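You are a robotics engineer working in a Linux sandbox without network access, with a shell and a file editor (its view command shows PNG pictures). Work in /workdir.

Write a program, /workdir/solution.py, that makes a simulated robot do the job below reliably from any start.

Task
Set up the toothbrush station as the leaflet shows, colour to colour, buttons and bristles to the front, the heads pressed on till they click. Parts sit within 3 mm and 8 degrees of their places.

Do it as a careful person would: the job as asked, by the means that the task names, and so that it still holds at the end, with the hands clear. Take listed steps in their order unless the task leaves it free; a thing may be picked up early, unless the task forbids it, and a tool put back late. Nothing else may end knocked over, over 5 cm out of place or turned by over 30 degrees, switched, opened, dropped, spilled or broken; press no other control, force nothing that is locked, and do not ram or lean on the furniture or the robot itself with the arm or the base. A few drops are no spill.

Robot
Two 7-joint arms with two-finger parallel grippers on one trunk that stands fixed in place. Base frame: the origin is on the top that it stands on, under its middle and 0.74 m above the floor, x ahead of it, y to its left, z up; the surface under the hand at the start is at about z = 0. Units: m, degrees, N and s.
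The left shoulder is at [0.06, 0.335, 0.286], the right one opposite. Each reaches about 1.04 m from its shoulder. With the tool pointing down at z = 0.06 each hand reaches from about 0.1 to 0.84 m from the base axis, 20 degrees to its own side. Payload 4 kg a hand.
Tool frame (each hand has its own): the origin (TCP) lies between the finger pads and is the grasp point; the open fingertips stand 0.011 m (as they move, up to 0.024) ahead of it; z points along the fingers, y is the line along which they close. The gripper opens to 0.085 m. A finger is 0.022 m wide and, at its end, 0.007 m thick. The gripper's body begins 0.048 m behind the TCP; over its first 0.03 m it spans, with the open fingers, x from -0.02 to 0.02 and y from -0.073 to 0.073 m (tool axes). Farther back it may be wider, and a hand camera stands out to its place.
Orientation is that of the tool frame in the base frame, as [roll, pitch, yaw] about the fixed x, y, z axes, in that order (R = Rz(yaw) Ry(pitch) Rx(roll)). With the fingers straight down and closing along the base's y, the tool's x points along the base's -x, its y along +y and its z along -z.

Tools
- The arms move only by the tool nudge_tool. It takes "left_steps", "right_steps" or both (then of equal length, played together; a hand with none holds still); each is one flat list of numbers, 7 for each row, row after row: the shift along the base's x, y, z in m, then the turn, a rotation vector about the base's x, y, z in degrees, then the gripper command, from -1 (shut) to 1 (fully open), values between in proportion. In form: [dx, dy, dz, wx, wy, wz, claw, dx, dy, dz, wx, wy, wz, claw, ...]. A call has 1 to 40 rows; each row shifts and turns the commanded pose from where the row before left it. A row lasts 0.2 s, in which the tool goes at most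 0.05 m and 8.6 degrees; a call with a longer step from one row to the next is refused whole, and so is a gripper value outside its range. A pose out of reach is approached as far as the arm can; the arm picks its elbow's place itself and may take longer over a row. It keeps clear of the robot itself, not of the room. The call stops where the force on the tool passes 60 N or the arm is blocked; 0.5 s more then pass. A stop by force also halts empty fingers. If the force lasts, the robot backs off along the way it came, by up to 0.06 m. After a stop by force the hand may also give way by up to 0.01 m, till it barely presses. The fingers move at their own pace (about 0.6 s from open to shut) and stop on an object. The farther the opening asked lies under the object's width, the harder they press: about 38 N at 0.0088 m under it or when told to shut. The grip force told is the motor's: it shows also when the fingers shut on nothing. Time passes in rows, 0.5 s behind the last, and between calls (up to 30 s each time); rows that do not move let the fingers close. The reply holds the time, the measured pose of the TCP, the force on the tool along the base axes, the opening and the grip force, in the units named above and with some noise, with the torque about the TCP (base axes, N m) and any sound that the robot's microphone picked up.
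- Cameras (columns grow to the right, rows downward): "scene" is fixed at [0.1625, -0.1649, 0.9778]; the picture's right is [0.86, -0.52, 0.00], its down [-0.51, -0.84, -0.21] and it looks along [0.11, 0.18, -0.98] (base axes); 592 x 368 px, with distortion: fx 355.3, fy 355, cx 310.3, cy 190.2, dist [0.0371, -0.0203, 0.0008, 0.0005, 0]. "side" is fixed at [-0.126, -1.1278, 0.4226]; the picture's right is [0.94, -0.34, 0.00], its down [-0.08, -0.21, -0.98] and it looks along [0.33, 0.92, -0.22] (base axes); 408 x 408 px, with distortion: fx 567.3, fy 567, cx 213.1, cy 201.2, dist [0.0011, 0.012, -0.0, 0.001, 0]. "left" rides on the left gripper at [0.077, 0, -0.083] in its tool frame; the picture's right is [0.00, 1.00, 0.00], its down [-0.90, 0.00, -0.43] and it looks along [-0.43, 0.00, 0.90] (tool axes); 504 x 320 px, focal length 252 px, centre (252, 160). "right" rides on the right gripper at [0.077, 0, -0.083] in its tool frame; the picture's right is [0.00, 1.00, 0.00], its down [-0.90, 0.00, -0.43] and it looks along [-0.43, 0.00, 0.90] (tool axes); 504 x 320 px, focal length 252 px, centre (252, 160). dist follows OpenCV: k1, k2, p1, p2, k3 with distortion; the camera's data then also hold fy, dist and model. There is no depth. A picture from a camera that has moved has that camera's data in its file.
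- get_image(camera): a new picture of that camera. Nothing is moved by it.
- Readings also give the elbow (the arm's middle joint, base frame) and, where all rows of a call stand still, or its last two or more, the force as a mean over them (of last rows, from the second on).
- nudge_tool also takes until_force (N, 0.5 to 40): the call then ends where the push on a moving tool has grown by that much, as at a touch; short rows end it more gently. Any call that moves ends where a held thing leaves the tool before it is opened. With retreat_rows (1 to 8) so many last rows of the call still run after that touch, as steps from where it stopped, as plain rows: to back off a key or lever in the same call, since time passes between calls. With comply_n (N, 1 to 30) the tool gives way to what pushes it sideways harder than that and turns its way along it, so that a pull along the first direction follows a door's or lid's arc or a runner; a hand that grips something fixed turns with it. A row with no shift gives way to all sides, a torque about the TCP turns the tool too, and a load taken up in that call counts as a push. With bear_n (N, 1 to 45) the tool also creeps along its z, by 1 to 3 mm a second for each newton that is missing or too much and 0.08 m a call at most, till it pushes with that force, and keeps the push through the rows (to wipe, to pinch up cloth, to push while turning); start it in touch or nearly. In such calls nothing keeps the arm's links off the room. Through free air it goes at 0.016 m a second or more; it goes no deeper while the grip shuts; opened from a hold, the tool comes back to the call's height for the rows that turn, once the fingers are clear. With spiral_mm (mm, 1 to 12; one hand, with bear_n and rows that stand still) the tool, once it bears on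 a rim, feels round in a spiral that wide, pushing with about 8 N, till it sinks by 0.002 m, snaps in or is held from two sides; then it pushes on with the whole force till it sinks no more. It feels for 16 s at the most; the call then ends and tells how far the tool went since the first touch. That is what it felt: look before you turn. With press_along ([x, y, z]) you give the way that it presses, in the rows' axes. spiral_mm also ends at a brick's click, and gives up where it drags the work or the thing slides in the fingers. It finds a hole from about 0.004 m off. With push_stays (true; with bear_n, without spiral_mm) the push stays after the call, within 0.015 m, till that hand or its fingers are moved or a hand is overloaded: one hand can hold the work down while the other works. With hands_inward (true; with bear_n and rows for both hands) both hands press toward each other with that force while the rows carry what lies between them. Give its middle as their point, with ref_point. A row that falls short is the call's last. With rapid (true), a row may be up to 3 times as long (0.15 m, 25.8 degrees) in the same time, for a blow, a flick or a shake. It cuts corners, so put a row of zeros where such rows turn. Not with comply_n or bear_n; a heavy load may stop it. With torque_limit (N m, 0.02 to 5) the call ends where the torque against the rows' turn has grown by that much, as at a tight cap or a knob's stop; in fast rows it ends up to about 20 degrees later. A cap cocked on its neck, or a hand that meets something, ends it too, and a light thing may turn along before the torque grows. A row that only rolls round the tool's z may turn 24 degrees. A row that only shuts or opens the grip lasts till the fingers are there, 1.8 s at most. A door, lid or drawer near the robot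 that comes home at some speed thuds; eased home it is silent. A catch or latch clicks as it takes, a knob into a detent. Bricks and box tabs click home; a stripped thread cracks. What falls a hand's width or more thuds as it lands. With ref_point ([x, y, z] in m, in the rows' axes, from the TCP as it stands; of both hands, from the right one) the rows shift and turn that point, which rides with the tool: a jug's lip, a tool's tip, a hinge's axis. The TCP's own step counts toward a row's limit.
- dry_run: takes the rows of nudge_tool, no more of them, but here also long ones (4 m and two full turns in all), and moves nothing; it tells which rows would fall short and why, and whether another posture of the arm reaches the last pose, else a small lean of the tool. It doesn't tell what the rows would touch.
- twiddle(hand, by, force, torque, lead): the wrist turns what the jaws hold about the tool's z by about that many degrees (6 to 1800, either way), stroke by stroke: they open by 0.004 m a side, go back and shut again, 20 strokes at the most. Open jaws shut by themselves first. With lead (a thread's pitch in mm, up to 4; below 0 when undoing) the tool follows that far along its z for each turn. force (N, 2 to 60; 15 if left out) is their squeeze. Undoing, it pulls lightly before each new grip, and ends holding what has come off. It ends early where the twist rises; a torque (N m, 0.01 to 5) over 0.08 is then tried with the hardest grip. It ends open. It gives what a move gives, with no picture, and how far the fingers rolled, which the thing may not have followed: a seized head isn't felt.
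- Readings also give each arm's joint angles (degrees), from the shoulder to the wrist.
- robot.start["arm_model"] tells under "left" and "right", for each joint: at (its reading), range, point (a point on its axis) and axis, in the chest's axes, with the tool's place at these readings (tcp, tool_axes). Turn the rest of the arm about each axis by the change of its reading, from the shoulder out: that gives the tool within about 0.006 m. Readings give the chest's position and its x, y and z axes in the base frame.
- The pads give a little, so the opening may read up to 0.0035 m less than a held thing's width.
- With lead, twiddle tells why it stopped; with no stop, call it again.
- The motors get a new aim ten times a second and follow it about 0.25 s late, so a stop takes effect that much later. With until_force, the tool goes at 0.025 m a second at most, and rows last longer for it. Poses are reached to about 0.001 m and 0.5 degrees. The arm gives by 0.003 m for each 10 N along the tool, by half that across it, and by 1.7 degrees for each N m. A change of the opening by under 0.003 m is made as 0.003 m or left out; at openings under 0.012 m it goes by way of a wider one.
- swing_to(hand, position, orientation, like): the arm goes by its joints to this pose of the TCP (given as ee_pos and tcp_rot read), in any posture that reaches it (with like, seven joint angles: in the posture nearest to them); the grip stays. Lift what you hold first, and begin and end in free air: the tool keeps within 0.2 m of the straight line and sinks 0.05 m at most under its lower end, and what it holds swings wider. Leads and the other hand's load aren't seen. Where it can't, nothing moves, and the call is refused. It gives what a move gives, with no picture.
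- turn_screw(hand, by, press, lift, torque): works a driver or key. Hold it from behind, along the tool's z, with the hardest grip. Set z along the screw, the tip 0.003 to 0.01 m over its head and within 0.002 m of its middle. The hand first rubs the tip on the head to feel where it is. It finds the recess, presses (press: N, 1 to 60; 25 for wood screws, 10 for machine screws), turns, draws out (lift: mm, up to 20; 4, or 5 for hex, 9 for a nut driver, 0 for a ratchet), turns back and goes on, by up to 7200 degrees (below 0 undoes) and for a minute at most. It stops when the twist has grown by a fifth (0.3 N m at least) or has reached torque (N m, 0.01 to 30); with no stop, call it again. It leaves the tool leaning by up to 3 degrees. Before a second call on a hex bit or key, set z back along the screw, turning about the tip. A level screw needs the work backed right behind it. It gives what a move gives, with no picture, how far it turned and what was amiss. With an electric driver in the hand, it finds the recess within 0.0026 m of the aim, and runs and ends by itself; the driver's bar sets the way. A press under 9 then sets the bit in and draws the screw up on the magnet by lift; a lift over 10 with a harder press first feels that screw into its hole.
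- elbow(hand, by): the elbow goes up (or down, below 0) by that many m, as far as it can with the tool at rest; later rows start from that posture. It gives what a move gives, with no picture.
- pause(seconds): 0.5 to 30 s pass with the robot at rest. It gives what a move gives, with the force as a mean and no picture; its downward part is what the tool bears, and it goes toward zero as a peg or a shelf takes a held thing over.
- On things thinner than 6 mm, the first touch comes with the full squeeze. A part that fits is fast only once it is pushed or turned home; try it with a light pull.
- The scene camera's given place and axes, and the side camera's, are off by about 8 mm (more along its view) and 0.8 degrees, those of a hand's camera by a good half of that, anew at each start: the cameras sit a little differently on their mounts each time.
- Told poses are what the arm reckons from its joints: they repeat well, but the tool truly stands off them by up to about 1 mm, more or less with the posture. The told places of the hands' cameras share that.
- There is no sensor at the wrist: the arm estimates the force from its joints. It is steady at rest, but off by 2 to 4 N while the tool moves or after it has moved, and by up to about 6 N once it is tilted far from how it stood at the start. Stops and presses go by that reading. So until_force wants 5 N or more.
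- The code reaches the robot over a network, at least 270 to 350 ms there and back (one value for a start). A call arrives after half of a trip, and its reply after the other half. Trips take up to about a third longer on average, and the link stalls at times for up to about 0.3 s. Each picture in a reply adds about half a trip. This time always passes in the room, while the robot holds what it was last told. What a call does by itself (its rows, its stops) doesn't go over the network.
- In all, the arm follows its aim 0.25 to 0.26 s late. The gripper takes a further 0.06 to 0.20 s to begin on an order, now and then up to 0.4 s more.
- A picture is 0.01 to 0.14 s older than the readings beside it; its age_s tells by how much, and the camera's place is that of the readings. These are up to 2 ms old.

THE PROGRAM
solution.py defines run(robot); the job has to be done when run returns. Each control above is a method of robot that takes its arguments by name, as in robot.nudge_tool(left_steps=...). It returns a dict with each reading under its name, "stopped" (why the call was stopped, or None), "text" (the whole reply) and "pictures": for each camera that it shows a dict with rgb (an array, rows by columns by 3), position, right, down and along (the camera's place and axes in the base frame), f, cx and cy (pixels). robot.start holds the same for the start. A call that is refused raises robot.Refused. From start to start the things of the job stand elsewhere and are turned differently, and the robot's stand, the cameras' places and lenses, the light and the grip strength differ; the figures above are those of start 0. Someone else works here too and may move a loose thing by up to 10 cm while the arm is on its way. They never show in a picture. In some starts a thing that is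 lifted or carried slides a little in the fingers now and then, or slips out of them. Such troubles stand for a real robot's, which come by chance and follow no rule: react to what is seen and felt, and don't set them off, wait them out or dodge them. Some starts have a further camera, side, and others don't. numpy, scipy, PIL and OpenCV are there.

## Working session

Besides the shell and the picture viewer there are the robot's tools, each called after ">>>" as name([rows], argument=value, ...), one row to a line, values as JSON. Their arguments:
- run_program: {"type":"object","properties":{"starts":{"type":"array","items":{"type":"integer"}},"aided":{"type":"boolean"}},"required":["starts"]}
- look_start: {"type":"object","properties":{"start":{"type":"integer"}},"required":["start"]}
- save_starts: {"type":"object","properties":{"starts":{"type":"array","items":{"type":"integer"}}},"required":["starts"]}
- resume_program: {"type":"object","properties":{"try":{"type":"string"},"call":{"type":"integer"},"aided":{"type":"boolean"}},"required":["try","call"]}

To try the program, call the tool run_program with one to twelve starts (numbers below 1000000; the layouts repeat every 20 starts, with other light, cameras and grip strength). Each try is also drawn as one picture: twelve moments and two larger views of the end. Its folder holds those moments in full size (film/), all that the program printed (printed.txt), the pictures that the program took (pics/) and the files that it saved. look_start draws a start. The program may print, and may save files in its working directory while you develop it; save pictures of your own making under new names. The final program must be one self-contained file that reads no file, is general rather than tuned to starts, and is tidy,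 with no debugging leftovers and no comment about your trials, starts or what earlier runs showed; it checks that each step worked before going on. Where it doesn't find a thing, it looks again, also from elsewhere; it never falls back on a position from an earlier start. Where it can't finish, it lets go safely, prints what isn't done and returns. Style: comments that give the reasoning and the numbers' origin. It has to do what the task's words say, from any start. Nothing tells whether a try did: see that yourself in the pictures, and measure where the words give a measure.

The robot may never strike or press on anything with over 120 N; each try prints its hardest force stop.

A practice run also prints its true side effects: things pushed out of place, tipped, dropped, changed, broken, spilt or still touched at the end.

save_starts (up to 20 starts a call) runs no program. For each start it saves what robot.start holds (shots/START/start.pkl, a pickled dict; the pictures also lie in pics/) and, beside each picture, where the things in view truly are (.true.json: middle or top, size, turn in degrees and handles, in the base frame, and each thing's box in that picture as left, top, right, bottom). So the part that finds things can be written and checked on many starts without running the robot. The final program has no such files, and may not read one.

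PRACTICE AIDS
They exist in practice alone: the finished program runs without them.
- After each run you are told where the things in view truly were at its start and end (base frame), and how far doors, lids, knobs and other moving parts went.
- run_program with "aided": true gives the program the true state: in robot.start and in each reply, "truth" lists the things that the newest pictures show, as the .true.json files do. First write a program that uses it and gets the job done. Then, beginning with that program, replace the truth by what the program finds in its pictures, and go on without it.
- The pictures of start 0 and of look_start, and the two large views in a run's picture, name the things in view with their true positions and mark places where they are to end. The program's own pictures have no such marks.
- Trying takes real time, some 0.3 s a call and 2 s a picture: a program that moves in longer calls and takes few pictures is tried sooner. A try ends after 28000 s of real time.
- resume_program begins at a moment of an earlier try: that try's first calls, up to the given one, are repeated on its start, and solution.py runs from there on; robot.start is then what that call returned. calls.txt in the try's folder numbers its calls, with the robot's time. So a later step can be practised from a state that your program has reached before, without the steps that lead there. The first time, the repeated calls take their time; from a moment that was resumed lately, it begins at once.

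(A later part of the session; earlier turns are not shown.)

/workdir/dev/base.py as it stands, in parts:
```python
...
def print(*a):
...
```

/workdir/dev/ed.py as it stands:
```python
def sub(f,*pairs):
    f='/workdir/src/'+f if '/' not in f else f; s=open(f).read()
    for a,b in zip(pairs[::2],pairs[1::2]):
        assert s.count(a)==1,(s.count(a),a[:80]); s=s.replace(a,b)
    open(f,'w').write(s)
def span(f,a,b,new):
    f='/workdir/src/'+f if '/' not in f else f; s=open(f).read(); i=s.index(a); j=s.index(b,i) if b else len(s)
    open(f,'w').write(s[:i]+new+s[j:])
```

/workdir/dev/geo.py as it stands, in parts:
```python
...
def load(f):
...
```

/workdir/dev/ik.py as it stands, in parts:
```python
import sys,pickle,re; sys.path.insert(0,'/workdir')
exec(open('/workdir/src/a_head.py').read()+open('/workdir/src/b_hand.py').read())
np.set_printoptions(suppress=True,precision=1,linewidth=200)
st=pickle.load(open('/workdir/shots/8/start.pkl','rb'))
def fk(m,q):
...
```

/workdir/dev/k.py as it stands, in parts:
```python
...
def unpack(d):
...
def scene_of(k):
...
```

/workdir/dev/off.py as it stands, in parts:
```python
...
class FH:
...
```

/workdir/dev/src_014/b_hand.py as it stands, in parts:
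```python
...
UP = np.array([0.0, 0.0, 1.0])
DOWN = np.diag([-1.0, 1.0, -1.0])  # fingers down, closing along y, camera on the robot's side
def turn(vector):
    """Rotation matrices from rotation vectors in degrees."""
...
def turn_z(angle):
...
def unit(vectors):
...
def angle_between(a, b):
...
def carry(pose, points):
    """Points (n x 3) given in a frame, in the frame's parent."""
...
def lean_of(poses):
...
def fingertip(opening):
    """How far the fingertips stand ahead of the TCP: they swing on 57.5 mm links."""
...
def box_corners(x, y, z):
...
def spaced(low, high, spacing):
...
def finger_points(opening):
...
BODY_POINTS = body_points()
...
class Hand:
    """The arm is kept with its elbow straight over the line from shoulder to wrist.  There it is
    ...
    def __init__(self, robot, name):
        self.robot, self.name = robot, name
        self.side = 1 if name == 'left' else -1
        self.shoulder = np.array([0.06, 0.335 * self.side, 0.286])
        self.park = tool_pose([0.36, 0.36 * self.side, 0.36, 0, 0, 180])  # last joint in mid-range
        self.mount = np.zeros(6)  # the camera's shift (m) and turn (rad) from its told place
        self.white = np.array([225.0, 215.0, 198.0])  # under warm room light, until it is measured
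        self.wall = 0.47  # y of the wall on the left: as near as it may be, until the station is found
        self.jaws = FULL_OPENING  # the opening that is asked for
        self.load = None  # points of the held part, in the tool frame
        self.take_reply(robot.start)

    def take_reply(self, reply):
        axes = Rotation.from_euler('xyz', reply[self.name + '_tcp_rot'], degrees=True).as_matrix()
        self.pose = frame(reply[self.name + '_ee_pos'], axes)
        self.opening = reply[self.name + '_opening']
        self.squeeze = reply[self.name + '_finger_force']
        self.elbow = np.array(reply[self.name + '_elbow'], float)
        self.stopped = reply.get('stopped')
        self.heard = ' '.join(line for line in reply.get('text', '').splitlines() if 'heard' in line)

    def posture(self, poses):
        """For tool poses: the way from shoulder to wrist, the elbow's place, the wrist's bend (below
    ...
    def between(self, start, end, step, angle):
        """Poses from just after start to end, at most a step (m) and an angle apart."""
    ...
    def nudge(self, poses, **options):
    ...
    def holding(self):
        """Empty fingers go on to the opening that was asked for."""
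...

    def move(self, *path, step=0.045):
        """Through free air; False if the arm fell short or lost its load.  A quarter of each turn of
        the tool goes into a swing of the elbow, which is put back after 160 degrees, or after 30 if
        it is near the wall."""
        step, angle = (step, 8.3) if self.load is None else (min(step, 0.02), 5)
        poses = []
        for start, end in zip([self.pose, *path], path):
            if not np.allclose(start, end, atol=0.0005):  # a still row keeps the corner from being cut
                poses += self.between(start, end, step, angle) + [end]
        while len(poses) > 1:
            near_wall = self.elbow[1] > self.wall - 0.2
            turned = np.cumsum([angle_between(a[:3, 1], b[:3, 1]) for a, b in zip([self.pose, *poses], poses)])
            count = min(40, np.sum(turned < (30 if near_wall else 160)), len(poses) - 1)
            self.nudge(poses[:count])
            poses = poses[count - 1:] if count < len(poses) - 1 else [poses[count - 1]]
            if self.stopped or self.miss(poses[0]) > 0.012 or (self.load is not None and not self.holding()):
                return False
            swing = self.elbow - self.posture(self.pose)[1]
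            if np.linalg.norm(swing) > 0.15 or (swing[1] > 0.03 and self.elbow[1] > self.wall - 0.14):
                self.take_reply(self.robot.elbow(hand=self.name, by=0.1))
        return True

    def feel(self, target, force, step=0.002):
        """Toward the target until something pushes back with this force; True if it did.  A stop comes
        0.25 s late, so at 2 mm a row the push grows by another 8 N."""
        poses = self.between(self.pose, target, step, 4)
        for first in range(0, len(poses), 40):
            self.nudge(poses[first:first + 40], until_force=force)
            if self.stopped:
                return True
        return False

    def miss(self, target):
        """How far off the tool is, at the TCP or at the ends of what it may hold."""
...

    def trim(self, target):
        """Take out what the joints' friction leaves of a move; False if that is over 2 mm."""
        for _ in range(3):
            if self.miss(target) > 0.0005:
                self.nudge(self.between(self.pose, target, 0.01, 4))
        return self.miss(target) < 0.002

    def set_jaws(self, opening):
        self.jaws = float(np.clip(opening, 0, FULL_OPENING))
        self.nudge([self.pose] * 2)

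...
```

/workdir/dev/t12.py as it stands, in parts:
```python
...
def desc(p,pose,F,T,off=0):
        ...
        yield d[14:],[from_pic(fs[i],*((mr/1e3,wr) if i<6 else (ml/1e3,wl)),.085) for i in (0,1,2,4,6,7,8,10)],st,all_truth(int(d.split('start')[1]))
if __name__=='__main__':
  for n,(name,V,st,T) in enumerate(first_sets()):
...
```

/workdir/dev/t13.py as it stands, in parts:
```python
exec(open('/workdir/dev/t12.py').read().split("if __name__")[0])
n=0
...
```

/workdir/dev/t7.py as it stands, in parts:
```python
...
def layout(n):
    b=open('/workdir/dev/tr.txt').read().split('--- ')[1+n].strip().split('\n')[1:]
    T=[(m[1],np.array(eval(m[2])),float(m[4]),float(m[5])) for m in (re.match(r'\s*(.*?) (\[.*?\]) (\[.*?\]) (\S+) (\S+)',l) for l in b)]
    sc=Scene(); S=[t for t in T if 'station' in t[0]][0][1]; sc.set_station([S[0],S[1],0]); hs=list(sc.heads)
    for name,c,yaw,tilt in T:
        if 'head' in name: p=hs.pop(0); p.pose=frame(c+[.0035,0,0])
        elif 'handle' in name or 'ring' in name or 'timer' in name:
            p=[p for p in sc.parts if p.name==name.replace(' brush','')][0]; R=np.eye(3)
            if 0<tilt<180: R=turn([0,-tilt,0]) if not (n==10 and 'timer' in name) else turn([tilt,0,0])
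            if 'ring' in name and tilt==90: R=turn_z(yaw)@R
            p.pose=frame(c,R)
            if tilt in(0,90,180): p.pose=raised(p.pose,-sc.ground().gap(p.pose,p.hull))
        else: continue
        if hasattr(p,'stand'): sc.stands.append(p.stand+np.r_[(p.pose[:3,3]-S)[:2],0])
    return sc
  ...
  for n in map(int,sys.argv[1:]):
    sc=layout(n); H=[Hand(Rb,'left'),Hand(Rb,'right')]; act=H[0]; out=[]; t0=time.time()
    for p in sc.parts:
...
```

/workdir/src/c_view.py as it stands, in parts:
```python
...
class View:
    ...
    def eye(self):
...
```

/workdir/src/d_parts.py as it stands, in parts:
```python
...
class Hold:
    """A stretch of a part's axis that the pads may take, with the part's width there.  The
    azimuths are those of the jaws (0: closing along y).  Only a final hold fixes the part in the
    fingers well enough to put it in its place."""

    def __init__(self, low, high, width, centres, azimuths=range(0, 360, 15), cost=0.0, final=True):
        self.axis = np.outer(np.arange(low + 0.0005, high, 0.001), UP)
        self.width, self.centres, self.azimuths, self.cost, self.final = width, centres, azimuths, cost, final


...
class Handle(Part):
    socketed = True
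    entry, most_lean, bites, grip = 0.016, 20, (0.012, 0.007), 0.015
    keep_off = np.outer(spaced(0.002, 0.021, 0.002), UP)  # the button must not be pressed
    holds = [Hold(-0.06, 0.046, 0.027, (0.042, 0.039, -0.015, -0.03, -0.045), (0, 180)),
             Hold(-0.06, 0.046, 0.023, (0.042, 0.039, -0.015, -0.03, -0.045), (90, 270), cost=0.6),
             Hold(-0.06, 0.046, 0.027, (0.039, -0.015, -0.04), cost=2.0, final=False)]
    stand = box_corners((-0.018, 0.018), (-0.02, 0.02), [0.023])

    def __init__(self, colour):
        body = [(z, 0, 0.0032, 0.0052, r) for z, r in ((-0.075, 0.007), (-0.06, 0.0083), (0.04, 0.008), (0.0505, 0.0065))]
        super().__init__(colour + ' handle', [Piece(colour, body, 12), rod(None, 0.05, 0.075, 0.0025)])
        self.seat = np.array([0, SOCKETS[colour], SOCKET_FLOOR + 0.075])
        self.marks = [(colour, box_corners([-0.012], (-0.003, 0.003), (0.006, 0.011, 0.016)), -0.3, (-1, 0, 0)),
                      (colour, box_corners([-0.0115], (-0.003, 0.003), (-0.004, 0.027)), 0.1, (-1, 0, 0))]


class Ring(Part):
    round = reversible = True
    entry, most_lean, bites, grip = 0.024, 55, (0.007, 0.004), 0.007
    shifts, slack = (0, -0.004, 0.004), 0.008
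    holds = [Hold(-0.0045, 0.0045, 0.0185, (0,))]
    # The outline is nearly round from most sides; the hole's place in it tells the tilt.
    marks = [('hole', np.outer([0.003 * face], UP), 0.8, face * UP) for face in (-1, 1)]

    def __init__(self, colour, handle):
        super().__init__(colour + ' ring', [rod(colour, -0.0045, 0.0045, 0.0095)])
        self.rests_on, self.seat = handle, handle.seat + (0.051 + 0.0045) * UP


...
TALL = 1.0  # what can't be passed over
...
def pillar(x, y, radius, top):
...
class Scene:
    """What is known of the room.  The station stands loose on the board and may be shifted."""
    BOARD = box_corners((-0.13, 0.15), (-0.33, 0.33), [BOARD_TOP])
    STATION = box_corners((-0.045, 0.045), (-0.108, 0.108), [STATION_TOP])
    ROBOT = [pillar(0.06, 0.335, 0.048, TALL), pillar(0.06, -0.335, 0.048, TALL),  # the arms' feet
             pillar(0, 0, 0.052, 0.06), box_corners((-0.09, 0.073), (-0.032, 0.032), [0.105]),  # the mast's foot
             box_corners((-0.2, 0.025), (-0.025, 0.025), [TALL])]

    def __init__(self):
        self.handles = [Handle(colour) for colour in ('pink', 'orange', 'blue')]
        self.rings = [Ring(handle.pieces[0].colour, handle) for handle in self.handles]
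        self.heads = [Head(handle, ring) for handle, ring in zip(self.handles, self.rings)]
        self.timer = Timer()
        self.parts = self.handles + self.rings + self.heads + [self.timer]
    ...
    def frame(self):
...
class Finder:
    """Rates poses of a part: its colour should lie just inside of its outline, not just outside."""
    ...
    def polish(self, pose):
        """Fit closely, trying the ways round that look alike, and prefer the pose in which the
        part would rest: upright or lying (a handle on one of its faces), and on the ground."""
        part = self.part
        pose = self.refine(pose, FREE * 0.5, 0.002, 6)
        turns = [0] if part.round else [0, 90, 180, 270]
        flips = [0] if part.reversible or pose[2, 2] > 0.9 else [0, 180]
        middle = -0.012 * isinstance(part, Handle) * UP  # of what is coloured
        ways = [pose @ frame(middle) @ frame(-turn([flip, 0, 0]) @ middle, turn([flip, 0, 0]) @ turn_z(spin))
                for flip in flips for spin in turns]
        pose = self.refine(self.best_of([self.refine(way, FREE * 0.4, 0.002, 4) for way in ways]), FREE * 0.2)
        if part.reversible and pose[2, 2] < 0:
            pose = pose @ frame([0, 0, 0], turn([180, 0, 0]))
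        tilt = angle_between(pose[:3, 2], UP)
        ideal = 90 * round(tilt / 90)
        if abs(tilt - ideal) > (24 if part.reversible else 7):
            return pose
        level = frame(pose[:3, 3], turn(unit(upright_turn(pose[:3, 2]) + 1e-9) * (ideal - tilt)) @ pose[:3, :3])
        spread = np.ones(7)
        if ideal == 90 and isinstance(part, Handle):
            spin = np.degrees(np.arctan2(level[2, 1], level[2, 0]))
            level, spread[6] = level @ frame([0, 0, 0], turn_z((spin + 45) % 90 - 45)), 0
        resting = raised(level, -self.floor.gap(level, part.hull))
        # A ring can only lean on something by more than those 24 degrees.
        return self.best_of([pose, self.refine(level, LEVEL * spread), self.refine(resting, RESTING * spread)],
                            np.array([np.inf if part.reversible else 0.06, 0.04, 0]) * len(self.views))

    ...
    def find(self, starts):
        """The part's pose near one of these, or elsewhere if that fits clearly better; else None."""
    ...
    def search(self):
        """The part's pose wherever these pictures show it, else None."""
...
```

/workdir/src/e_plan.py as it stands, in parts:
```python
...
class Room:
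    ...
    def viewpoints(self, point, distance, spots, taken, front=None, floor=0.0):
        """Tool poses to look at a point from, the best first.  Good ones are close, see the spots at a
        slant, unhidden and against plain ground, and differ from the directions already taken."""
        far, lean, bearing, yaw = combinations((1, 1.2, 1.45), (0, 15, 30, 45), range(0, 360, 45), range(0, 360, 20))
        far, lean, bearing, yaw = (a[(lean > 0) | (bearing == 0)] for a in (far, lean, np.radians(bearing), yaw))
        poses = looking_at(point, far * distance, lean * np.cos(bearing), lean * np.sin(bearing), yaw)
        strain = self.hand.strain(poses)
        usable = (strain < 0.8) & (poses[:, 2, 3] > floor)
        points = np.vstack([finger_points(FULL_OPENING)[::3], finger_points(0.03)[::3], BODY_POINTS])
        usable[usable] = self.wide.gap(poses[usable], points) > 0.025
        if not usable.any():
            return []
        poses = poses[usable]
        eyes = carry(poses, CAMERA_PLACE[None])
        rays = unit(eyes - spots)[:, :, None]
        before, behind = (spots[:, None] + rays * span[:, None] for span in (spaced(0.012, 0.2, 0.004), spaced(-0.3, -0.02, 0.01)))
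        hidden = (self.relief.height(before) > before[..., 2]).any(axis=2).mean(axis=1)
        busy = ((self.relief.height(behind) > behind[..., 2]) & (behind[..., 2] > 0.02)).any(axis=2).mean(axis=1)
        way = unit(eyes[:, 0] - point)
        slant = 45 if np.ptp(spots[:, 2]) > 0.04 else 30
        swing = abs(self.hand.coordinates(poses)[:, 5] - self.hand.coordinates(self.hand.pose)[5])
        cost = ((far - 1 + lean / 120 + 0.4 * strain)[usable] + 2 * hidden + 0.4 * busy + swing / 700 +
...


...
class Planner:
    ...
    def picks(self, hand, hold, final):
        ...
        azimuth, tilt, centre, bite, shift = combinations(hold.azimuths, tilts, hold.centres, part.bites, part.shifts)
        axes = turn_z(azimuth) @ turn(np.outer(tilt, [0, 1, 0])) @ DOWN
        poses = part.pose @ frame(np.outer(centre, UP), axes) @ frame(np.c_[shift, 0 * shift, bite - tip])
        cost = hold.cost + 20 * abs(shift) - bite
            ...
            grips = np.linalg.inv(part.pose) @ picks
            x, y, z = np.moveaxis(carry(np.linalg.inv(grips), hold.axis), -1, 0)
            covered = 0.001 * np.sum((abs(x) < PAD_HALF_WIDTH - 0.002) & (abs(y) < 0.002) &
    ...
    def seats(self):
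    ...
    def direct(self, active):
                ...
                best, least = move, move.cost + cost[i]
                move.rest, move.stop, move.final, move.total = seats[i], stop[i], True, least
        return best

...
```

View /workdir/dev/m.png

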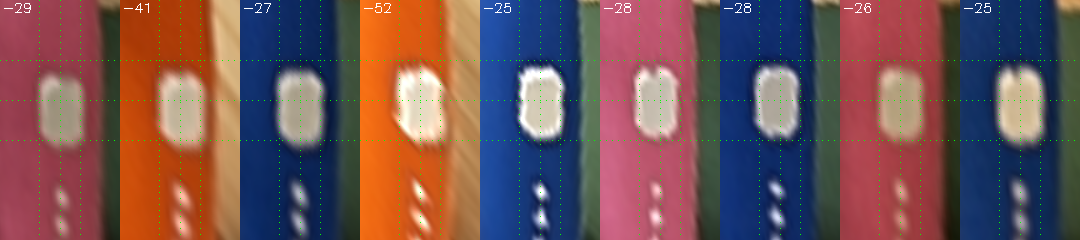

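```bash
cd /workdir; python3 - <<'E'
exec(open('dev/ed.py').read())
span('d_parts.py',"        self.marks = [(colour, box_corners([-0.012]","\n\nclass Ring","""        # The white button is 11 mm wide; points just in and just out of its sides tell the handle's turn.
        self.marks = [(colour, box_corners([-0.0115], sides, (0.004, 0.009, 0.014)), weight, (-1, 0, 0))
                      for sides, weight in (((-0.0047, 0, 0.0047), -0.5), ((-0.0064, 0.0064), 0.3))]
""")
sub('d_parts.py',"np.array([np.inf if part.reversible else 0.06, 0.04, 0])","np.array([np.inf if part.reversible else 0.1, 0.07, 0])",
"spaced(0.002, 0.021, 0.002), UP)","spaced(0.0, 0.02, 0.002), UP)")
E
cat > dev/t17.py <<'E'
exec(open('/workdir/dev/t12.py').read().split("if __name__")[0])
n=0
for d in sys.argv[3:]:
    K=[k for k in pickle.load(open(f'runs/{d}/keep.pkl','rb')) if k['kind']=='find' and re.search(sys.argv[2],k['part'])]
    for i,k in enumerate(K):
        n+=1
        if n%2!=int(sys.argv[1]): continue
        sc,p=scene_of(k); V=[unpack(d) for d in k['views']]; F=Finder(sc,p,V); pose=F.find(k['starts'])
        print(d[4:],i,p.name[:6],desc(p,pose,F,k['truth']),flush=True)
E
cat > dev/p2.sh <<'E'
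#!/bin/bash
# run a script twice in parallel with 0 / 1 as first argument
cd /workdir; s=$1; shift
(OMP_NUM_THREADS=1 python3 dev/$s 0 "$@" > /tmp/a0 2>&1 & OMP_NUM_THREADS=1 python3 dev/$s 1 "$@" > /tmp/a1 2>&1; wait); cat /tmp/a0 /tmp/a1
E
chmod +x dev/p2.sh; dev/p2.sh t17.py '^\w+ handle' 014_start0 014_start8 014_start3 014_start10 | sort
```

```text
start0 0 pink h [-0.8 -0.1  0. ] t0/0 y0/0 c0.95 v1.5
start0 1 pink h [-0.1  0.4  0. ] t0/0 y0/1 c0.99 v1.0
start0 2 orange [-0.7 -0.2 -0. ] t0/0 y2/0 c0.87 v1.5
start0 3 orange [-0.1 -0.4  0. ] t0/0 y-1/-1 c0.98 v1.1
start0 4 blue h [-0.6 -0.5  0. ] t0/0 y-1/0 c0.95 v1.5
start0 5 blue h [-0.7  0.4  0. ] t0/0 y2/-1 c0.89 v1.2
start10 0 pink h [0.1 0.1 0. ] t0/0 y-1/0 c0.97 v1.3
start10 1 pink h [ 0.1 -0.4  0. ] t0/0 y-1/0 c0.99 v1.1
start10 2 orange [-0.2  0.8  0. ] t0/0 y-2/0 c0.91 v1.5
start10 3 orange [-0.2  0.6  0. ] t0/0 y3/2 c0.99 v1.1
start10 4 blue h [-0.1  0.3  0. ] t0/0 y4/0 c0.90 v1.5
start10 5 blue h [-0.5 -0.1  0. ] t0/0 y3/1 c0.87 v1.0
start3 0 pink h [ 0.5 -0.8  0. ] t0/0 y-1/0 c0.97 v1.5
start3 1 pink h [ 0.3 -0.4  0. ] t0/0 y-3/-1 c0.99 v1.1
start3 2 orange [ 0.7 -0.1  0. ] t0/0 y-9/0 c0.93 v1.5
start3 3 orange [ 0.7 -0.3  0. ] t0/0 y-2/-1 c0.98 v1.0
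start3 4 blue h [ 0.3 -0.7  0. ] t0/0 y-0/0 c0.97 v1.5
start3 5 blue h [ 1.  -0.5  0. ] t0/0 y1/0 c0.93 v1.2
start8 0 pink h [-0.1  0.1  0. ] t0/0 y0/0 c0.96 v1.4
start8 1 pink h [-0.2 -0.8  0.6] t97/97 y27/270 c0.96 v1.4
start8 2 pink h [ 0.1  0.2 -0.6] t98/97 y27/270 c0.95 v1.3
start8 3 pink h [ 0.7  0.4 -0.5] t90/90 y-154/179 c0.99 v1.7
start8 4 pink h [-0.2  0.8  0. ] t0/0 y-89/-90 c0.97 v1.8
start8 5 pink h [ 1.3 -0.1  0. ] t0/0 y-0/1 c1.00 v0.9
start8 6 orange [0.3 0.5 0. ] t0/0 y2/0 c0.91 v1.5
start8 7 orange [0.4 0.2 0. ] t0/0 y1/1 c0.98 v1.0
start8 8 blue h [0.  0.2 0. ] t0/0 y0/0 c0.96 v1.5
start8 9 blue h [0.3 0.3 0. ] t0/0 y3/1 c0.92 v1.1
```

```bash
cd /workdir; cat > dev/t18.py <<'E'
exec(open('/workdir/dev/ik.py').read().split("d=pickle.load")[0])
H={n[0]:Hand(type('R',(),dict(start=st))(),n) for n in('left','right')}; last={}
for l in open('runs/013_start0/log.txt'):
    m=re.match(r'\S+\s+(\w+) ([lr]) \[(.*?)\] \[(.*?)\]',l)
    if not m or m[1] not in('nudge_tool','elbow','swing_to'): continue
    h=H[m[2]]; q=np.array(m[4].split(),float); T,J,P=fk(st['arm_model'][h.name],q); r,e,b,t=h.posture(T)
    u=unit(r); a=P[3]-h.shoulder; a-=u*(a@u); c=e-h.shoulder; c-=u*(c@u)
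    cur='sw %.0f dev %s'%(angle_between(unit(a),unit(c)),((P[3]-e)*1e3).round().astype(int))
    if m[1]=='elbow': print(m[2],last[m[2]],'->',cur,'reach',(r*1e3).round().astype(int))
    last[m[2]]=cur
E
python3 dev/t18.py; grep -c . dev/tr.txt; grep 'station' dev/tr.txt | awk '{print $3,$4}' | tr '\n' ' '
```

```text
r sw 26 dev [-25 133 -12] -> sw 20 dev [-22 102  -7] reach [135  52 337]
r sw 27 dev [-106   74  -20] -> sw 11 dev [-46  26  -3] reach [138 282 338]
r sw 15 dev [-52  55  -7] -> sw 8 dev [-30  27  -2] reach [188 223 283]
r sw 20 dev [-48  91 -13] -> sw 15 dev [-39  70  -8] reach [243 164 216]
r sw 15 dev [-45  65  -8] -> sw 9 dev [-29  38  -2] reach [263 220 226]
r sw 14 dev [-44  53  -6] -> sw 8 dev [-24  28  -1] reach [289 273 236]
r sw 13 dev [-45  40  -4] -> sw 4 dev [-16  14   1] reach [260 334 243]
r sw 11 dev [-40  27  -2] -> sw 11 dev [-40  27  -2] reach [235 393 244]
r sw 14 dev [-53  40  -5] -> sw 6 dev [-23  17   0] reach [212 330 237]
r sw 9 dev [-35  29  -2] -> sw 9 dev [-35  29  -2] reach [197 267 233]
l sw 19 dev [-25 -96  -7] -> sw 18 dev [-23 -90  -6] reach [138 -56 335]
l sw 23 dev [-90 -62 -14] -> sw 18 dev [-75 -47  -9] reach [ 137 -284  336]
l sw 33 dev [-112 -111  -34] -> sw 17 dev [-65 -50  -8] reach [ 189 -298  277]
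l sw 26 dev [-87 -93 -24] -> sw 15 dev [-53 -52  -7] reach [ 246 -294  217]
l sw 16 dev [-55 -48  -7] -> sw 12 dev [-41 -34  -3] reach [ 265 -359  226]
l sw 21 dev [-66 -54 -12] -> sw 16 dev [-52 -40  -6] reach [ 279 -420  236]
l sw 21 dev [-67 -44 -11] -> sw 17 dev [-54 -34  -6] reach [ 253 -475  239]
l sw 23 dev [-68 -37 -11] -> sw 19 dev [-56 -29  -6] reach [ 225 -524  248]
l sw 20 dev [-71 -40 -10] -> sw 16 dev [-57 -31  -6] reach [ 211 -461  241]
l sw 15 dev [-59 -34  -6] -> sw 7 dev [-30 -17   0] reach [ 191 -391  239]
l sw 15 dev [-56 -51  -7] -> sw 8 dev [-30 -25  -1] reach [ 204 -270  225]
l sw 16 dev [-52 -60  -8] -> sw 10 dev [-33 -36  -2] reach [ 269 -277  225]
l sw 19 dev [-50 -73 -11] -> sw 13 dev [-36 -49  -5] reach [ 336 -279  231]
l sw 22 dev [-47 -80 -14] -> sw 6 dev [-13 -20   0] reach [ 406 -280  222]
l sw 17 dev [-38 -70  -9] -> sw 12 dev [-27 -48  -4] reach [ 356 -230  235]
l sw 15 dev [-32 -66  -7] -> sw 7 dev [-16 -31  -1] reach [ 309 -181  240]
l sw 14 dev [-31 -65  -7] -> sw 7 dev [-17 -32  -1] reach [ 308 -181  194]
l sw 12 dev [-42 -46  -5] -> sw 12 dev [-42 -46  -5] reach [ 223 -236  194]
l sw 21 dev [-74 -47 -12] -> sw 15 dev [-54 -33  -5] reach [ 232 -443  193]
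l sw 15 dev [-56 -35  -6] -> sw 10 dev [-37 -23  -1] reach [ 240 -439  195]
l sw 22 dev [-74 -48 -13] -> sw 17 dev [-59 -37  -7] reach [ 235 -443  233]
l sw 19 dev [-66 -43 -10] -> sw 13 dev [-45 -28  -3] reach [ 241 -442  240]
l sw 18 dev [-68 -37  -9] -> sw 13 dev [-48 -25  -3] reach [ 196 -447  242]
l sw 18 dev [-71 -30  -8] -> sw 12 dev [-48 -19  -3] reach [ 150 -453  235]
l sw 18 dev [-73 -23  -8] -> sw 12 dev [-51 -15  -3] reach [ 107 -456  234]
l sw 12 dev [-51 -15  -3] -> sw 12 dev [-51 -15  -3] reach [ 107 -456  234]
l sw 21 dev [-75 -41 -12] -> sw 16 dev [-60 -30  -6] reach [ 190 -460  240]
l sw 24 dev [-72 -54 -14] -> sw 5 dev [-17 -12   2] reach [ 286 -459  237]
l sw 25 dev [-56 -53 -12] -> sw 19 dev [-43 -41  -5] reach [ 377 -457  227]
l sw 24 dev [-39 -99 -19] -> sw 12 dev [-22 -51  -4] reach [ 410 -210  224]
l sw 17 dev [ -4 -82  -9] -> sw 10 dev [ -4 -50  -3] reach [370 -46 223]
l sw 26 dev [  56 -118  -26] -> sw 17 dev [ 33 -79 -11] reach [334 114 175]
l sw 16 dev [ 32 -76 -10] -> sw 16 dev [ 32 -76 -10] reach [335 116 195]
l sw 15 dev [-20 -75  -8] -> sw 7 dev [-11 -35  -1] reach [ 309 -111  236]
l sw 13 dev [-19 -64  -6] -> sw 13 dev [-19 -64  -6] reach [ 309 -114  193]
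l sw 12 dev [-30 -54  -4] -> sw 12 dev [-30 -54  -4] reach [ 273 -175  193]
l sw 19 dev [-69 -51 -11] -> sw 13 dev [-50 -35  -5] reach [ 239 -389  192]
l sw 13 dev [-50 -35  -5] -> sw 7 dev [-25 -17   0] reach [ 241 -390  192]
l sw 18 dev [-66 -49 -10] -> sw 13 dev [-49 -34  -4] reach [ 236 -388  230]
l sw 15 dev [-54 -38  -6] -> sw 8 dev [-29 -20   0] reach [ 239 -385  244]
l sw 16 dev [-61 -37  -7] -> sw 10 dev [-39 -22  -2] reach [ 197 -394  239]
l sw 16 dev [-65 -31  -7] -> sw 9 dev [-39 -18  -1] reach [ 152 -399  244]
l sw 15 dev [-68 -24  -7] -> sw 9 dev [-41 -13  -1] reach [ 109 -407  235]
l sw 9 dev [-41 -13  -1] -> sw 9 dev [-41 -13  -1] reach [ 108 -404  230]
l sw 19 dev [-74 -44 -11] -> sw 13 dev [-53 -29  -4] reach [ 192 -407  238]
l sw 24 dev [-73 -63 -15] -> sw 6 dev [-18 -14   1] reach [ 281 -408  241]
l sw 24 dev [-58 -64 -14] -> sw 18 dev [-46 -49  -7] reach [ 378 -407  227]
l sw 18 dev [-55 -55  -9] -> sw 13 dev [-39 -38  -3] reach [ 311 -361  236]
l sw 13 dev [-48 -44  -5] -> sw 7 dev [-26 -22  -1] reach [ 241 -308  237]
l sw 9 dev [-38 -29  -2] -> sw 9 dev [-38 -29  -2] reach [ 177 -262  227]
l sw 9 dev [-38 -29  -2] -> sw 9 dev [-38 -29  -2] reach [ 175 -260  222]
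l sw 18 dev [-57 -63 -10] -> sw 13 dev [-42 -46  -5] reach [ 292 -301  233]
l sw 26 dev [-57 -79 -18] -> sw 10 dev [-24 -30  -1] reach [ 405 -355  220]
l sw 21 dev [-52 -75 -13] -> sw 16 dev [-41 -58  -7] reach [ 358 -295  228]
l sw 18 dev [-49 -75 -11] -> sw 14 dev [-38 -56  -6] reach [ 309 -245  227]
l sw 16 dev [-46 -67  -9] -> sw 10 dev [-28 -39  -2] reach [ 311 -248  192]
l sw 16 dev [-52 -56  -8] -> sw 10 dev [-33 -34  -2] reach [ 276 -292  196]
l sw 17 dev [-63 -52  -9] -> sw 12 dev [-44 -37  -4] reach [ 245 -334  194]
l sw 12 dev [-44 -37  -4] -> sw 12 dev [-44 -37  -4] reach [ 245 -334  194]
l sw 16 dev [-59 -49  -8] -> sw 10 dev [-37 -30  -2] reach [ 241 -341  231]
l sw 11 dev [-41 -32  -3] -> sw 11 dev [-41 -32  -3] reach [ 235 -341  244]
l sw 13 dev [-54 -35  -5] -> sw 5 dev [-22 -13   0] reach [ 193 -346  241]
l sw 12 dev [-51 -27  -4] -> sw 12 dev [-51 -27  -4] reach [ 154 -347  235]
l sw 12 dev [-58 -21  -4] -> sw 12 dev [-58 -21  -4] reach [ 105 -352  235]
l sw 13 dev [-59 -23  -5] -> sw 13 dev [-59 -23  -5] reach [ 110 -354  229]
l sw 21 dev [-76 -51 -13] -> sw 14 dev [-54 -34  -5] reach [ 219 -400  236]
l sw 26 dev [-68 -63 -16] -> sw 10 dev [-28 -24   0] reach [ 337 -436  231]
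l sw 21 dev [-82 -34 -12] -> sw 17 dev [-67 -26  -7] reach [ 144 -471  233]
l sw 19 dev [-78 -29 -11] -> sw 15 dev [-62 -22  -6] reach [ 138 -473  131]
l sw 17 dev [-75 -24  -9] -> sw 13 dev [-59 -20  -5] reach [ 120 -444  127]
l sw 16 dev [-74 -20  -8] -> sw 10 dev [-50 -14  -3] reach [  85 -418  121]
l sw 12 dev [-59 -14  -4] -> sw 5 dev [-23  -6   1] reach [  65 -392  117]
l sw 19 dev [-89 -27 -13] -> sw 16 dev [-74 -23  -9] reach [ 104 -428  106]
l sw 26 dev [-108  -42  -23] -> sw 14 dev [-62 -23  -6] reach [ 140 -467   94]
l sw 16 dev [-68 -25  -8] -> sw 10 dev [-42 -16  -2] reach [ 144 -464   84]
l sw 21 dev [-81 -32 -12] -> sw 16 dev [-65 -25  -7] reach [ 139 -468  222]
l sw 20 dev [-67 -45 -10] -> sw 13 dev [-46 -29  -3] reach [ 242 -443  226]
l sw 14 dev [-47 -31  -4] -> sw 6 dev [-22 -13   1] reach [ 238 -443  223]
l sw 21 dev [-75 -48 -13] -> sw 17 dev [-60 -39  -7] reach [ 242 -437  215]
l sw 19 dev [-65 -44  -9] -> sw 13 dev [-46 -30  -4] reach [ 246 -439  240]
l sw 16 dev [-66 -28  -7] -> sw 9 dev [-39 -15  -1] reach [ 134 -413  241]
l sw 17 dev [-77 -31 -10] -> sw 12 dev [-53 -22  -4] reach [ 139 -411  130]
l sw 16 dev [-75 -23  -9] -> sw 11 dev [-51 -16  -3] reach [ 104 -411  129]
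l sw 15 dev [-74 -16  -8] -> sw 10 dev [-49 -11  -3] reach [  61 -406  125]
l sw 14 dev [-70  -9  -7] -> sw 8 dev [-39  -5  -1] reach [  27 -402  116]
l sw 18 dev [-87 -19 -12] -> sw 12 dev [-59 -12  -4] reach [  55 -409  113]
l sw 19 dev [-89 -27 -13] -> sw 15 dev [-72 -21  -8] reach [  95 -417  114]
l sw 23 dev [-104  -39  -20] -> sw 11 dev [-51 -18  -3] reach [ 124 -428  109]
l sw 13 dev [-59 -21  -5] -> sw 6 dev [-27 -11   0] reach [ 131 -427   86]
l sw 18 dev [-78 -31 -10] -> sw 13 dev [-55 -20  -4] reach [ 128 -427  228]
l sw 16 dev [-65 -37  -8] -> sw 9 dev [-38 -21  -1] reach [ 192 -398  226]
l sw 18 dev [-65 -49 -10] -> sw 13 dev [-47 -33  -4] reach [ 239 -387  229]
l sw 13 dev [-47 -33  -4] -> sw 5 dev [-19 -13   1] reach [ 240 -389  229]
l sw 18 dev [-67 -50 -10] -> sw 12 dev [-46 -33  -4] reach [ 241 -387  216]
l sw 15 dev [-55 -40  -6] -> sw 8 dev [-31 -21  -1] reach [ 238 -388  249]
l sw 10 dev [-39 -34  -3] -> sw 10 dev [-39 -34  -3] reach [ 196 -254  237]
l sw 15 dev [-59 -51  -8] -> sw 10 dev [-40 -35  -3] reach [ 196 -255  106]
l sw 19 dev [-74 -68 -14] -> sw 15 dev [-60 -54  -9] reach [ 196 -251  108]
l sw 21 dev [-83 -76 -18] -> sw 9 dev [-36 -32  -3] reach [ 198 -254  105]
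l sw 18 dev [-71 -65 -13] -> sw 15 dev [-59 -55  -9] reach [ 197 -244  106]
l sw 21 dev [-79 -76 -17] -> sw 9 dev [-35 -32  -2] reach [ 198 -245  108]
r sw 16 dev [-73  20  -8] -> sw 10 dev [-48  14  -2] reach [ 92 419 174]
r sw 18 dev [-84  23 -11] -> sw 14 dev [-69  19  -7] reach [ 87 422  79]
r sw 17 dev [-78  23  -9] -> sw 12 dev [-54  14  -3] reach [ 83 421 229]
r sw 17 dev [-63  54  -9] -> sw 12 dev [-46  38  -4] reach [239 331 226]
r sw 12 dev [-46  37  -4] -> sw 6 dev [-24  18   0] reach [233 338 225]
r sw 16 dev [-58  49  -8] -> sw 9 dev [-35  27  -2] reach [233 336 216]
r sw 11 dev [-41  33  -3] -> sw 11 dev [-41  33  -3] reach [236 331 247]
r sw 12 dev [-44  41  -4] -> sw 12 dev [-44  41  -4] reach [233 282 245]
r sw 10 dev [-33  37  -2] -> sw 10 dev [-33  37  -2] reach [231 232 245]
r sw 11 dev [-34  46  -4] -> sw 11 dev [-34  46  -4] reach [220 188 159]
r sw 10 dev [-33  44  -3] -> sw 10 dev [-33  44  -3] reach [218 186 164]
r sw 15 dev [-39  67  -8] -> sw 8 dev [-23  37  -2] reach [277 190 166]
r sw 18 dev [-38  81 -11] -> sw 12 dev [-27  56  -5] reach [336 189 167]
r sw 20 dev [-35  90 -14] -> sw 16 dev [-28  71  -8] reach [394 184 164]
r sw 17 dev [-31  76 -10] -> sw 12 dev [-22  52  -4] reach [390 186 160]
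280
[0.3, -0.07, [0.35, 0.03, [0.3, 0.03, [0.25, 0.03, [0.3, 0.03, [0.3, -0.12, [0.3, -0.12, [0.35, -0.02, [0.3, -0.02, [0.35, -0.07, [0.3, 0.08, [0.3, 0.03, [0.35, -0.02, [0.35, -0.07, [0.35, -0.02, [0.35, -0.02, [0.35, 0.08, [0.3, -0.02, [0.35, -0.12, [0.35, -0.02, 
```

```bash
cd /workdir; python3 - <<'E'
exec(open('dev/ed.py').read())
# ---- hand
sub('b_hand.py',"        self.load = None  # points of the held part, in the tool frame\n","        self.load = None  # points of the held part, in the tool frame\n        self.clicks = 0  # how many were heard in this hand's moves\n",
"        self.heard = ' '.join(line for line in reply.get('text', '').splitlines() if 'heard' in line)\n",
"        self.clicks += any('heard' in line and ('snap' in line or 'click' in line)\n                           for line in reply.get('text', '').splitlines())\n")
span('b_hand.py','    def move(self','    def feel','''    def move(self, *path, step=0.045):
        """Through free air; False if the arm fell short or lost its load.  As the tool turns, the elbow
        swings aside by up to 2 mm a degree.  The rows are split so that it can be put back in time."""
        step, angle = (step, 8.3) if self.load is None else (min(step, 0.02), 5)
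        poses = []
        for start, end in zip([self.pose, *path], path):
            if not np.allclose(start, end, atol=0.0005):  # a still row keeps the corner from being cut
                poses += self.between(start, end, step, angle) + [end]
        while len(poses) > 1:
            ahead = np.array([self.pose, *poses[:-1]])
            turned = np.cumsum(angle_between(ahead[:-1, :3, :2].swapaxes(1, 2), ahead[1:, :3, :2].swapaxes(1, 2)).max(axis=1))
            elbows = self.posture(ahead)[1][:, 1]
            room = self.wall - 0.07 - self.elbow[1] - np.maximum.accumulate(elbows[1:] - elbows[0])
            count = int(np.clip(np.sum(turned < np.clip(room / 0.002, 30, 130)), 2, 40)) if len(poses) > 2 else 1
            self.nudge(poses[:count])
            poses = poses[count - 1:] if count < len(poses) - 1 else [poses[count - 1]]
            if self.stopped or self.miss(poses[0]) > 0.012 or (self.load is not None and not self.holding()):
                return False
            swing = self.elbow - self.posture(self.pose)[1]
            if np.linalg.norm(swing) > 0.14 or (swing[1] > 0.03 and self.elbow[1] > self.wall - 0.16):
                self.take_reply(self.robot.elbow(hand=self.name, by=0.1))
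        return True

''')
span('b_hand.py','    def trim','    def set_jaws','''    def trim(self, target, point=(0, 0, 0)):
        """Bring this point (tool frame) to where the target has it.  The joints' friction leaves 0.5 mm
        at random after every move, so only what is well over that is worth another try."""
        for tolerance in (0.0009, 0.0014, 0.0025):
            if np.linalg.norm((self.pose - target) @ np.r_[point, 1]) < tolerance:
                return True
            if tolerance < 0.002:
                self.nudge(self.between(self.pose, target, 0.01, 4))
        return False

''')
# ---- parts
sub('d_parts.py','''    """A stretch of a part's axis that the pads may take, with the part's width there.  The
    azimuths are those of the jaws (0: closing along y).  Only a final hold fixes the part in the
    fingers well enough to put it in its place."""

    def __init__(self, low, high, width, centres, azimuths=range(0, 360, 15), cost=0.0, final=True):
        self.axis = np.outer(np.arange(low + 0.0005, high, 0.001), UP)
''','''    """A stretch of a part's axis (or of the z of other axes) that the pads may take, with the part's
    width there.  The azimuths are those of the jaws (0: closing along y).  Only a final hold fixes
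    the part in the fingers well enough to put it in its place."""

    def __init__(self, low, high, width, centres, azimuths=range(0, 360, 15), cost=0.0, final=True, axes=np.eye(3)):
        self.axes, self.stretch = axes, np.outer(np.arange(low + 0.0005, high, 0.001), axes[:, 2])
''',
"    holds = [Hold(-0.0045, 0.0045, 0.0185, (0,))]\n",
"    holds = [Hold(-0.0045, 0.0045, 0.0185, (0,)),\n             Hold(-0.009, 0.009, 0.009, (0,), (0, 180), cost=1.0, final=False, axes=turn([90, 0, 0]))]  # by its faces\n",
'''    ROBOT = [pillar(0.06, 0.335, 0.048, TALL), pillar(0.06, -0.335, 0.048, TALL),  # the arms' feet
''','''    # The arms' feet are 46 mm in radius, and the robot keeps its fingers 15 mm off them.
    ROBOT = [pillar(0.06, 0.335, 0.061, TALL), pillar(0.06, -0.335, 0.061, TALL),
''')
sub('e_plan.py',"        axes = turn_z(azimuth) @ turn(np.outer(tilt, [0, 1, 0])) @ DOWN\n        poses = part.pose @ frame(np.outer(centre, UP), axes)",
"        axes = hold.axes @ turn_z(azimuth) @ turn(np.outer(tilt, [0, 1, 0])) @ DOWN\n        poses = part.pose @ frame(np.outer(centre, hold.axes[:, 2]), axes)",
"hold.axis), -1, 0)","hold.stretch), -1, 0)",
"usable = (strain < 0.8) & (poses[:, 2, 3] > floor)","usable = (strain < 0.8) & (poses[:, 2, 3] > floor) & (poses[:, 0, 3] > 0.1)  # in front of the arm's foot",
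"move.rest, move.stop, move.final, move.total = seats[i], stop[i], True, least","move.rest, move.stop, move.final = seats[i], stop[i], True",
)
sub('/workdir/dev/t7.py',"if hasattr(p,'stand'): sc.stands.append(p.stand+np.r_[(p.pose[:3,3]-S)[:2],0])","if p.stand is not None: sc.stands.append(p.stand+np.r_[p.pose[:2,3],0])","act=H[0];","act=H[0]; H[0].wall=sc.wall;")
E
(OMP_NUM_THREADS=1 python3 dev/t7.py 3 10 6 7 > /tmp/a0 2>&1 & OMP_NUM_THREADS=1 python3 dev/t7.py 11 19 8 17 > /tmp/a1 2>&1; wait); cat /tmp/a0 /tmp/a1 | sed -E 's/\| r0 0\/180>0\/180 c0.0 z0.1[0-9] //g' | cut -c1-420
```

```text
3 7s l0 0/180>0/180 c-0.0 z0.03 | l0 5/180>5/180 c0.1 z0.03 | l0 0/180>0/180 c0.1 z0.03 | l0 30/150>30/150 c1.2 z0.17 | r0 0/210>0/210 c0.2 z0.17 | blue ring NONE | r0 5/180>5/180 c0.0 z0.17 | r0 0/180>0/180 c-0.0 z0.17 | r0 0/180>0/180 c-0.0 z0.17 | r0 25/210>25/135 c0.4 z0.07
10 5s l0 0/180>0/180 c-0.0 z0.03 | l0 0/180>0/180 c0.1 z0.03 | l0 0/180>0/180 c0.1 z0.03 | l0 35/180>35/180 c1.3 z0.18 | l0 47/99>45/45 c1.7 z0.17 | l0 30/180>30/180 c1.5 z0.18 | r0 0/180>0/180 c0.1 z0.17 | r0 0/180>0/180 c-0.0 z0.17 | r0 0/180>0/180 c-0.0 z0.17 | r0 38/265>55/135 c1.3 z0.09
6 10s l0 0/180>0/180 c-0.0 z0.03 | l0 0/180>0/180 c-0.0 z0.03 | l0 0/180>0/180 c-0.0 z0.03 | l0 0/0>0/0 c-0.0 z0.17 | r0 0/150>0/150 c0.1 z0.17 | l0 30/150>30/180 c1.2 z0.18 | r0 0/180>0/180 c0.1 z0.17 | r0 0/180>0/180 c-0.0 z0.17 | r0 0/180>0/180 c-0.0 z0.17 | r1* 29/177>29/117 c1.5 NOROUTE | r0 38/125>55/120 c1.3 z0.09
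7 10s l0 0/180>0/180 c-0.0 z0.03 | l0 0/180>0/180 c0.1 z0.03 | l0 0/180>0/180 c-0.0 z0.03 | r0 0/135>0/135 c0.1 z0.17 | l0* 15/369>60/75 c1.3 z0.03 | l0 0/60>0/60 c-0.0 z0.17 | l0 5/150>5/150 c0.3 z0.17 | r0 0/180>0/180 c0.1 z0.17 | r0 0/180>0/180 c-0.0 z0.17 | r0 0/180>0/180 c-0.0 z0.17 | l0 38/5>55/195 c1.0 z0.12
11 11s l0 0/180>0/180 c-0.0 z0.03 | l0 0/180>0/180 c0.1 z0.03 | l0 0/180>0/180 c0.1 z0.03 | r0 0/150>0/150 c0.1 z0.17 | l0 0/15>0/15 c0.1 z0.17 | l0 35/165>35/165 c1.5 z0.18 | r0 0/180>0/180 c0.1 z0.17 | r0 0/180>0/180 c-0.0 z0.17 | r0 0/180>0/180 c-0.0 z0.17 | l1* 0/180>0/180 c0.6 z0.02 | l0 56/172>35/150 c1.9 z0.12
19 12s l0 0/180>0/180 c-0.0 z0.03 | l0 0/180>0/180 c0.1 z0.03 | l0 0/180>0/180 c-0.0 z0.03 | r0* 15/276>15/276 c0.2 z0.02 | l0 42/281>50/45 c2.3 z0.16 | r0 0/165>0/165 c0.1 z0.18 | l0 15/195>15/195 c0.7 z0.18 | r0 0/180>0/180 c0.1 z0.17 | r0 0/180>0/180 c-0.0 z0.17 | r0 0/180>0/180 c-0.0 z0.17 | l0 15/30>15/45 c0.3 z0.08
8 10s l0 0/180>0/180 c-0.0 z0.03 | l0 0/180>0/180 c0.1 z0.03 | l0 0/180>0/180 c-0.0 z0.03 | r0 0/135>0/135 c0.1 z0.17 | r0 0/135>0/135 c-0.0 z0.17 | l0 30/165>30/165 c1.0 z0.17 | r0 0/180>0/180 c0.1 z0.17 | r0 0/180>0/180 c-0.0 z0.17 | r0 0/180>0/180 c-0.0 z0.17 | l1* 10/180>10/180 c0.7 z0.12 | r0 35/180>55/135 c1.0 z0.16
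17 8s l0 0/180>0/180 c-0.0 z0.03 | l0 0/180>0/180 c0.1 z0.03 | l0 0/180>0/180 c-0.0 z0.03 | r0 0/180>0/180 c0.1 z0.18 | l0 30/225>30/225 c1.3 z0.18 | l0 20/165>20/165 c0.7 z0.17 | r0 0/180>0/180 c0.1 z0.17 | r0 0/180>0/180 c-0.0 z0.17 | r0 0/180>0/180 c-0.0 z0.17 | r0* 25/180>25/180 c0.5 z0.02 | l0 47/6>45/-0 c1.7 z0.13
```

```bash
cd /workdir; cat > dev/t19.py <<'E'
exec(open('/workdir/dev/t15.py').read().split("if __name__")[0])
for z0 in (0,.02,.03,.04,.05,.06,.07,.08):
    R=[]
    for o,p in B:
        if not o['mast'] and p[2,3]<.07:
            P=carry(p,np.vstack([finger_points(o['jaws']),BODY_POINTS]))-[.06,.335,z0]; P[:,2]=np.minimum(P[:,2],0)
            if P[:,2].min()+z0>-.003: R.append(np.linalg.norm(P,axis=1).min())
    print(z0,len(R),np.percentile(np.array(R)*1e3,[0,10,25,50,75,90,97]).round(1))
R=[]
for o,p in B:
    if not o['mast'] and p[2,3]<.02 and o['jaws']==.03:
        P=carry(p,finger_points(.03)); r=np.linalg.norm(P[:,:2]-[.06,.335],axis=1); d=unit(p[:2,3]-[.06,.335])
        R.append((abs(p[:2,1]@d),lean_of(p),-p[:2,2]@d,np.linalg.norm(p[:2,3]-[.06,.335])*1e3,r.min()*1e3,P[r.argmin(),2]*1e3))
R=np.array(R); print(R[R[:,0].argsort()][:14])
E
OMP_NUM_THREADS=1 python3 dev/t19.py
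```

```text
0 40 [42.9 56.7 57.9 59.3 59.9 60.4 61.3]
0.02 40 [42.9 56.7 57.9 59.3 59.9 60.4 61.3]
0.03 40 [42.9 56.7 57.9 59.3 59.9 60.4 61.3]
0.04 40 [42.9 56.7 57.9 59.3 59.9 60.4 61.4]
0.05 40 [42.9 56.7 57.9 59.4 59.9 60.5 61.7]
0.06 40 [42.9 56.7 57.9 59.4 60.3 61.7 63.8]
0.07 40 [42.9 56.7 58.1 59.8 60.7 63.6 67.8]
0.08 40 [42.9 56.7 59.  61.4 63.1 67.7 72.4]
[[  0.04  45.83   0.67  63.    39.59   0.72]
 [  0.15  49.15   0.28  64.    43.7  -12.51]
 [  0.2   43.57   0.55  72.    46.95  -3.93]
 [  0.2   58.8    0.83  52.    25.25  10.86]
 [  0.26  43.27   0.68  67.    41.03   9.62]
 [  0.27  56.58   0.79  54.    26.16   9.6 ]
 [  0.28  43.58   0.34  75.    54.37  46.48]
 [  0.29  57.47   0.42  76.    54.6   20.49]
 [  0.3   47.28   0.73  69.    41.01  14.15]
 [  0.31  40.53   0.48  58.    31.88  -3.81]
 [  0.34  55.36   0.49  60.    32.1   -4.64]
 [  0.37  43.31   0.47  61.    33.45  -3.51]
 [  0.37  52.44   0.68  78.    48.62  19.66]
 [  0.37  57.57   0.66  57.    26.82   2.18]]
```

```bash
cd /workdir; cat > dev/t19.py <<'E'
exec(open('/workdir/dev/t15.py').read().split("if __name__")[0])
for lo,hi in ((0,.02),(.05,.13),(.19,.21),(.27,.3)):
  for back in (0,.01,.02,.03,.04):
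    R=[]
    for o,p in B:
        if not o['mast'] and lo<p[2,3]<hi:
            Q=np.vstack([finger_points(o['jaws']),BODY_POINTS]); Q=Q[Q[:,2]<fingertip(o['jaws'])-back+1e-6]
            P=carry(p,Q)-[.06,.335,0]; P[:,2]=np.maximum(P[:,2]-.285,0)
            R.append(np.linalg.norm(P,axis=1).min())
    print(lo,back,len(R),np.percentile(np.array(R)*1e3,[0,10,25,50,75,90,97]).round(1))
E
OMP_NUM_THREADS=1 python3 dev/t19.py
```

```text
0 0 67 [25.2 32.4 40.5 47.5 55.2 58.8 59.9]
0 0.01 67 [32.8 38.5 43.3 51.2 57.3 63.3 66.2]
0 0.02 67 [40.2 43.3 47.1 56.7 63.  71.5 73.8]
0 0.03 67 [40.2 45.1 52.1 60.1 67.7 77.9 79.8]
0 0.04 67 [40.2 45.3 55.3 61.1 72.6 80.3 84.5]
0.05 0 80 [42.9 55.9 57.6 58.9 59.7 60.2 61.3]
0.05 0.01 80 [42.9 57.2 59.8 63.  65.1 66.8 68. ]
0.05 0.02 80 [42.9 57.5 63.7 68.8 71.8 75.1 77. ]
0.05 0.03 80 [42.9 57.6 64.  71.6 76.3 79.4 85. ]
0.05 0.04 80 [42.9 59.1 67.7 74.2 79.9 84.7 91.4]
0.19 0 66 [37.4 51.8 56.7 58.3 59.9 61.7 64.7]
0.19 0.01 66 [37.4 51.8 58.3 61.  64.4 66.8 69.5]
0.19 0.02 66 [37.4 51.8 58.3 64.5 69.6 74.3 77.6]
0.19 0.03 66 [37.4 51.8 58.3 64.6 74.8 80.6 84.3]
0.19 0.04 66 [37.4 51.8 59.1 64.9 77.4 85.  89.7]
0.27 0 90 [46.1 49.7 53.9 59.9 65.8 68.8 73.8]
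0.27 0.01 90 [46.4 51.4 55.3 62.3 68.3 72.2 77. ]
0.27 0.02 90 [46.4 54.7 58.5 64.9 72.7 77.1 86.3]
0.27 0.03 90 [46.4 54.8 60.7 66.8 74.3 81.9 95.7]
0.27 0.04 90 [ 49.   56.   62.7  69.5  78.3  88.5 103.5]
```

```bash
cd /workdir; cat > dev/t19.py <<'E'
exec(open('/workdir/dev/t15.py').read().split("if __name__")[0])
for z0 in (0,.02,.03,.04,.05,.06,.07,.08):
    R=[]
    for o,p in B:
        if not o['mast'] and p[2,3]<.02:
            P=carry(p,np.vstack([finger_points(o['jaws']),BODY_POINTS]))-[.06,.335,z0]
            R.append((np.hypot(np.maximum(np.hypot(P[:,0],P[:,1])-.046,0),np.minimum(P[:,2],0)).min(),np.hypot(np.hypot(P[:,0],P[:,1]),np.minimum(P[:,2],0)).min()))
    print(z0,len(R),np.percentile(np.array(R)*1e3,[0,10,25,50,75,90,97],axis=0).T.round(1).tolist())
E
OMP_NUM_THREADS=1 python3 dev/t19.py
```

```text
0 67 [[0.0, 0.0, 0.0, 1.7, 9.2, 12.8, 13.9], [25.2, 32.5, 40.5, 47.5, 55.2, 58.8, 59.9]]
0.02 67 [[0.0, 0.0, 0.8, 2.9, 9.2, 12.8, 13.9], [26.9, 39.6, 42.5, 48.0, 55.2, 58.8, 59.9]]
0.03 67 [[0.0, 0.0, 4.9, 7.1, 10.1, 12.8, 13.9], [31.7, 41.1, 45.1, 49.5, 55.2, 58.8, 59.9]]
0.04 67 [[0.0, 0.0, 8.7, 11.6, 13.4, 14.3, 14.8], [38.6, 43.0, 48.8, 52.0, 55.8, 59.0, 59.9]]
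0.05 67 [[0.0, 0.0, 9.9, 14.1, 17.7, 19.0, 21.3], [40.2, 45.3, 52.9, 55.5, 58.0, 60.1, 60.8]]
0.06 67 [[0.0, 0.0, 11.8, 15.8, 21.0, 23.9, 28.4], [40.2, 45.3, 55.5, 58.8, 61.2, 62.3, 63.6]]
0.07 67 [[0.0, 0.0, 12.5, 19.5, 24.4, 30.2, 31.5], [40.2, 45.3, 58.1, 62.0, 64.9, 67.2, 68.2]]
0.08 67 [[0.0, 0.0, 12.5, 22.5, 28.6, 34.6, 38.3], [40.2, 45.3, 58.5, 65.3, 68.9, 72.0, 73.9]]
```

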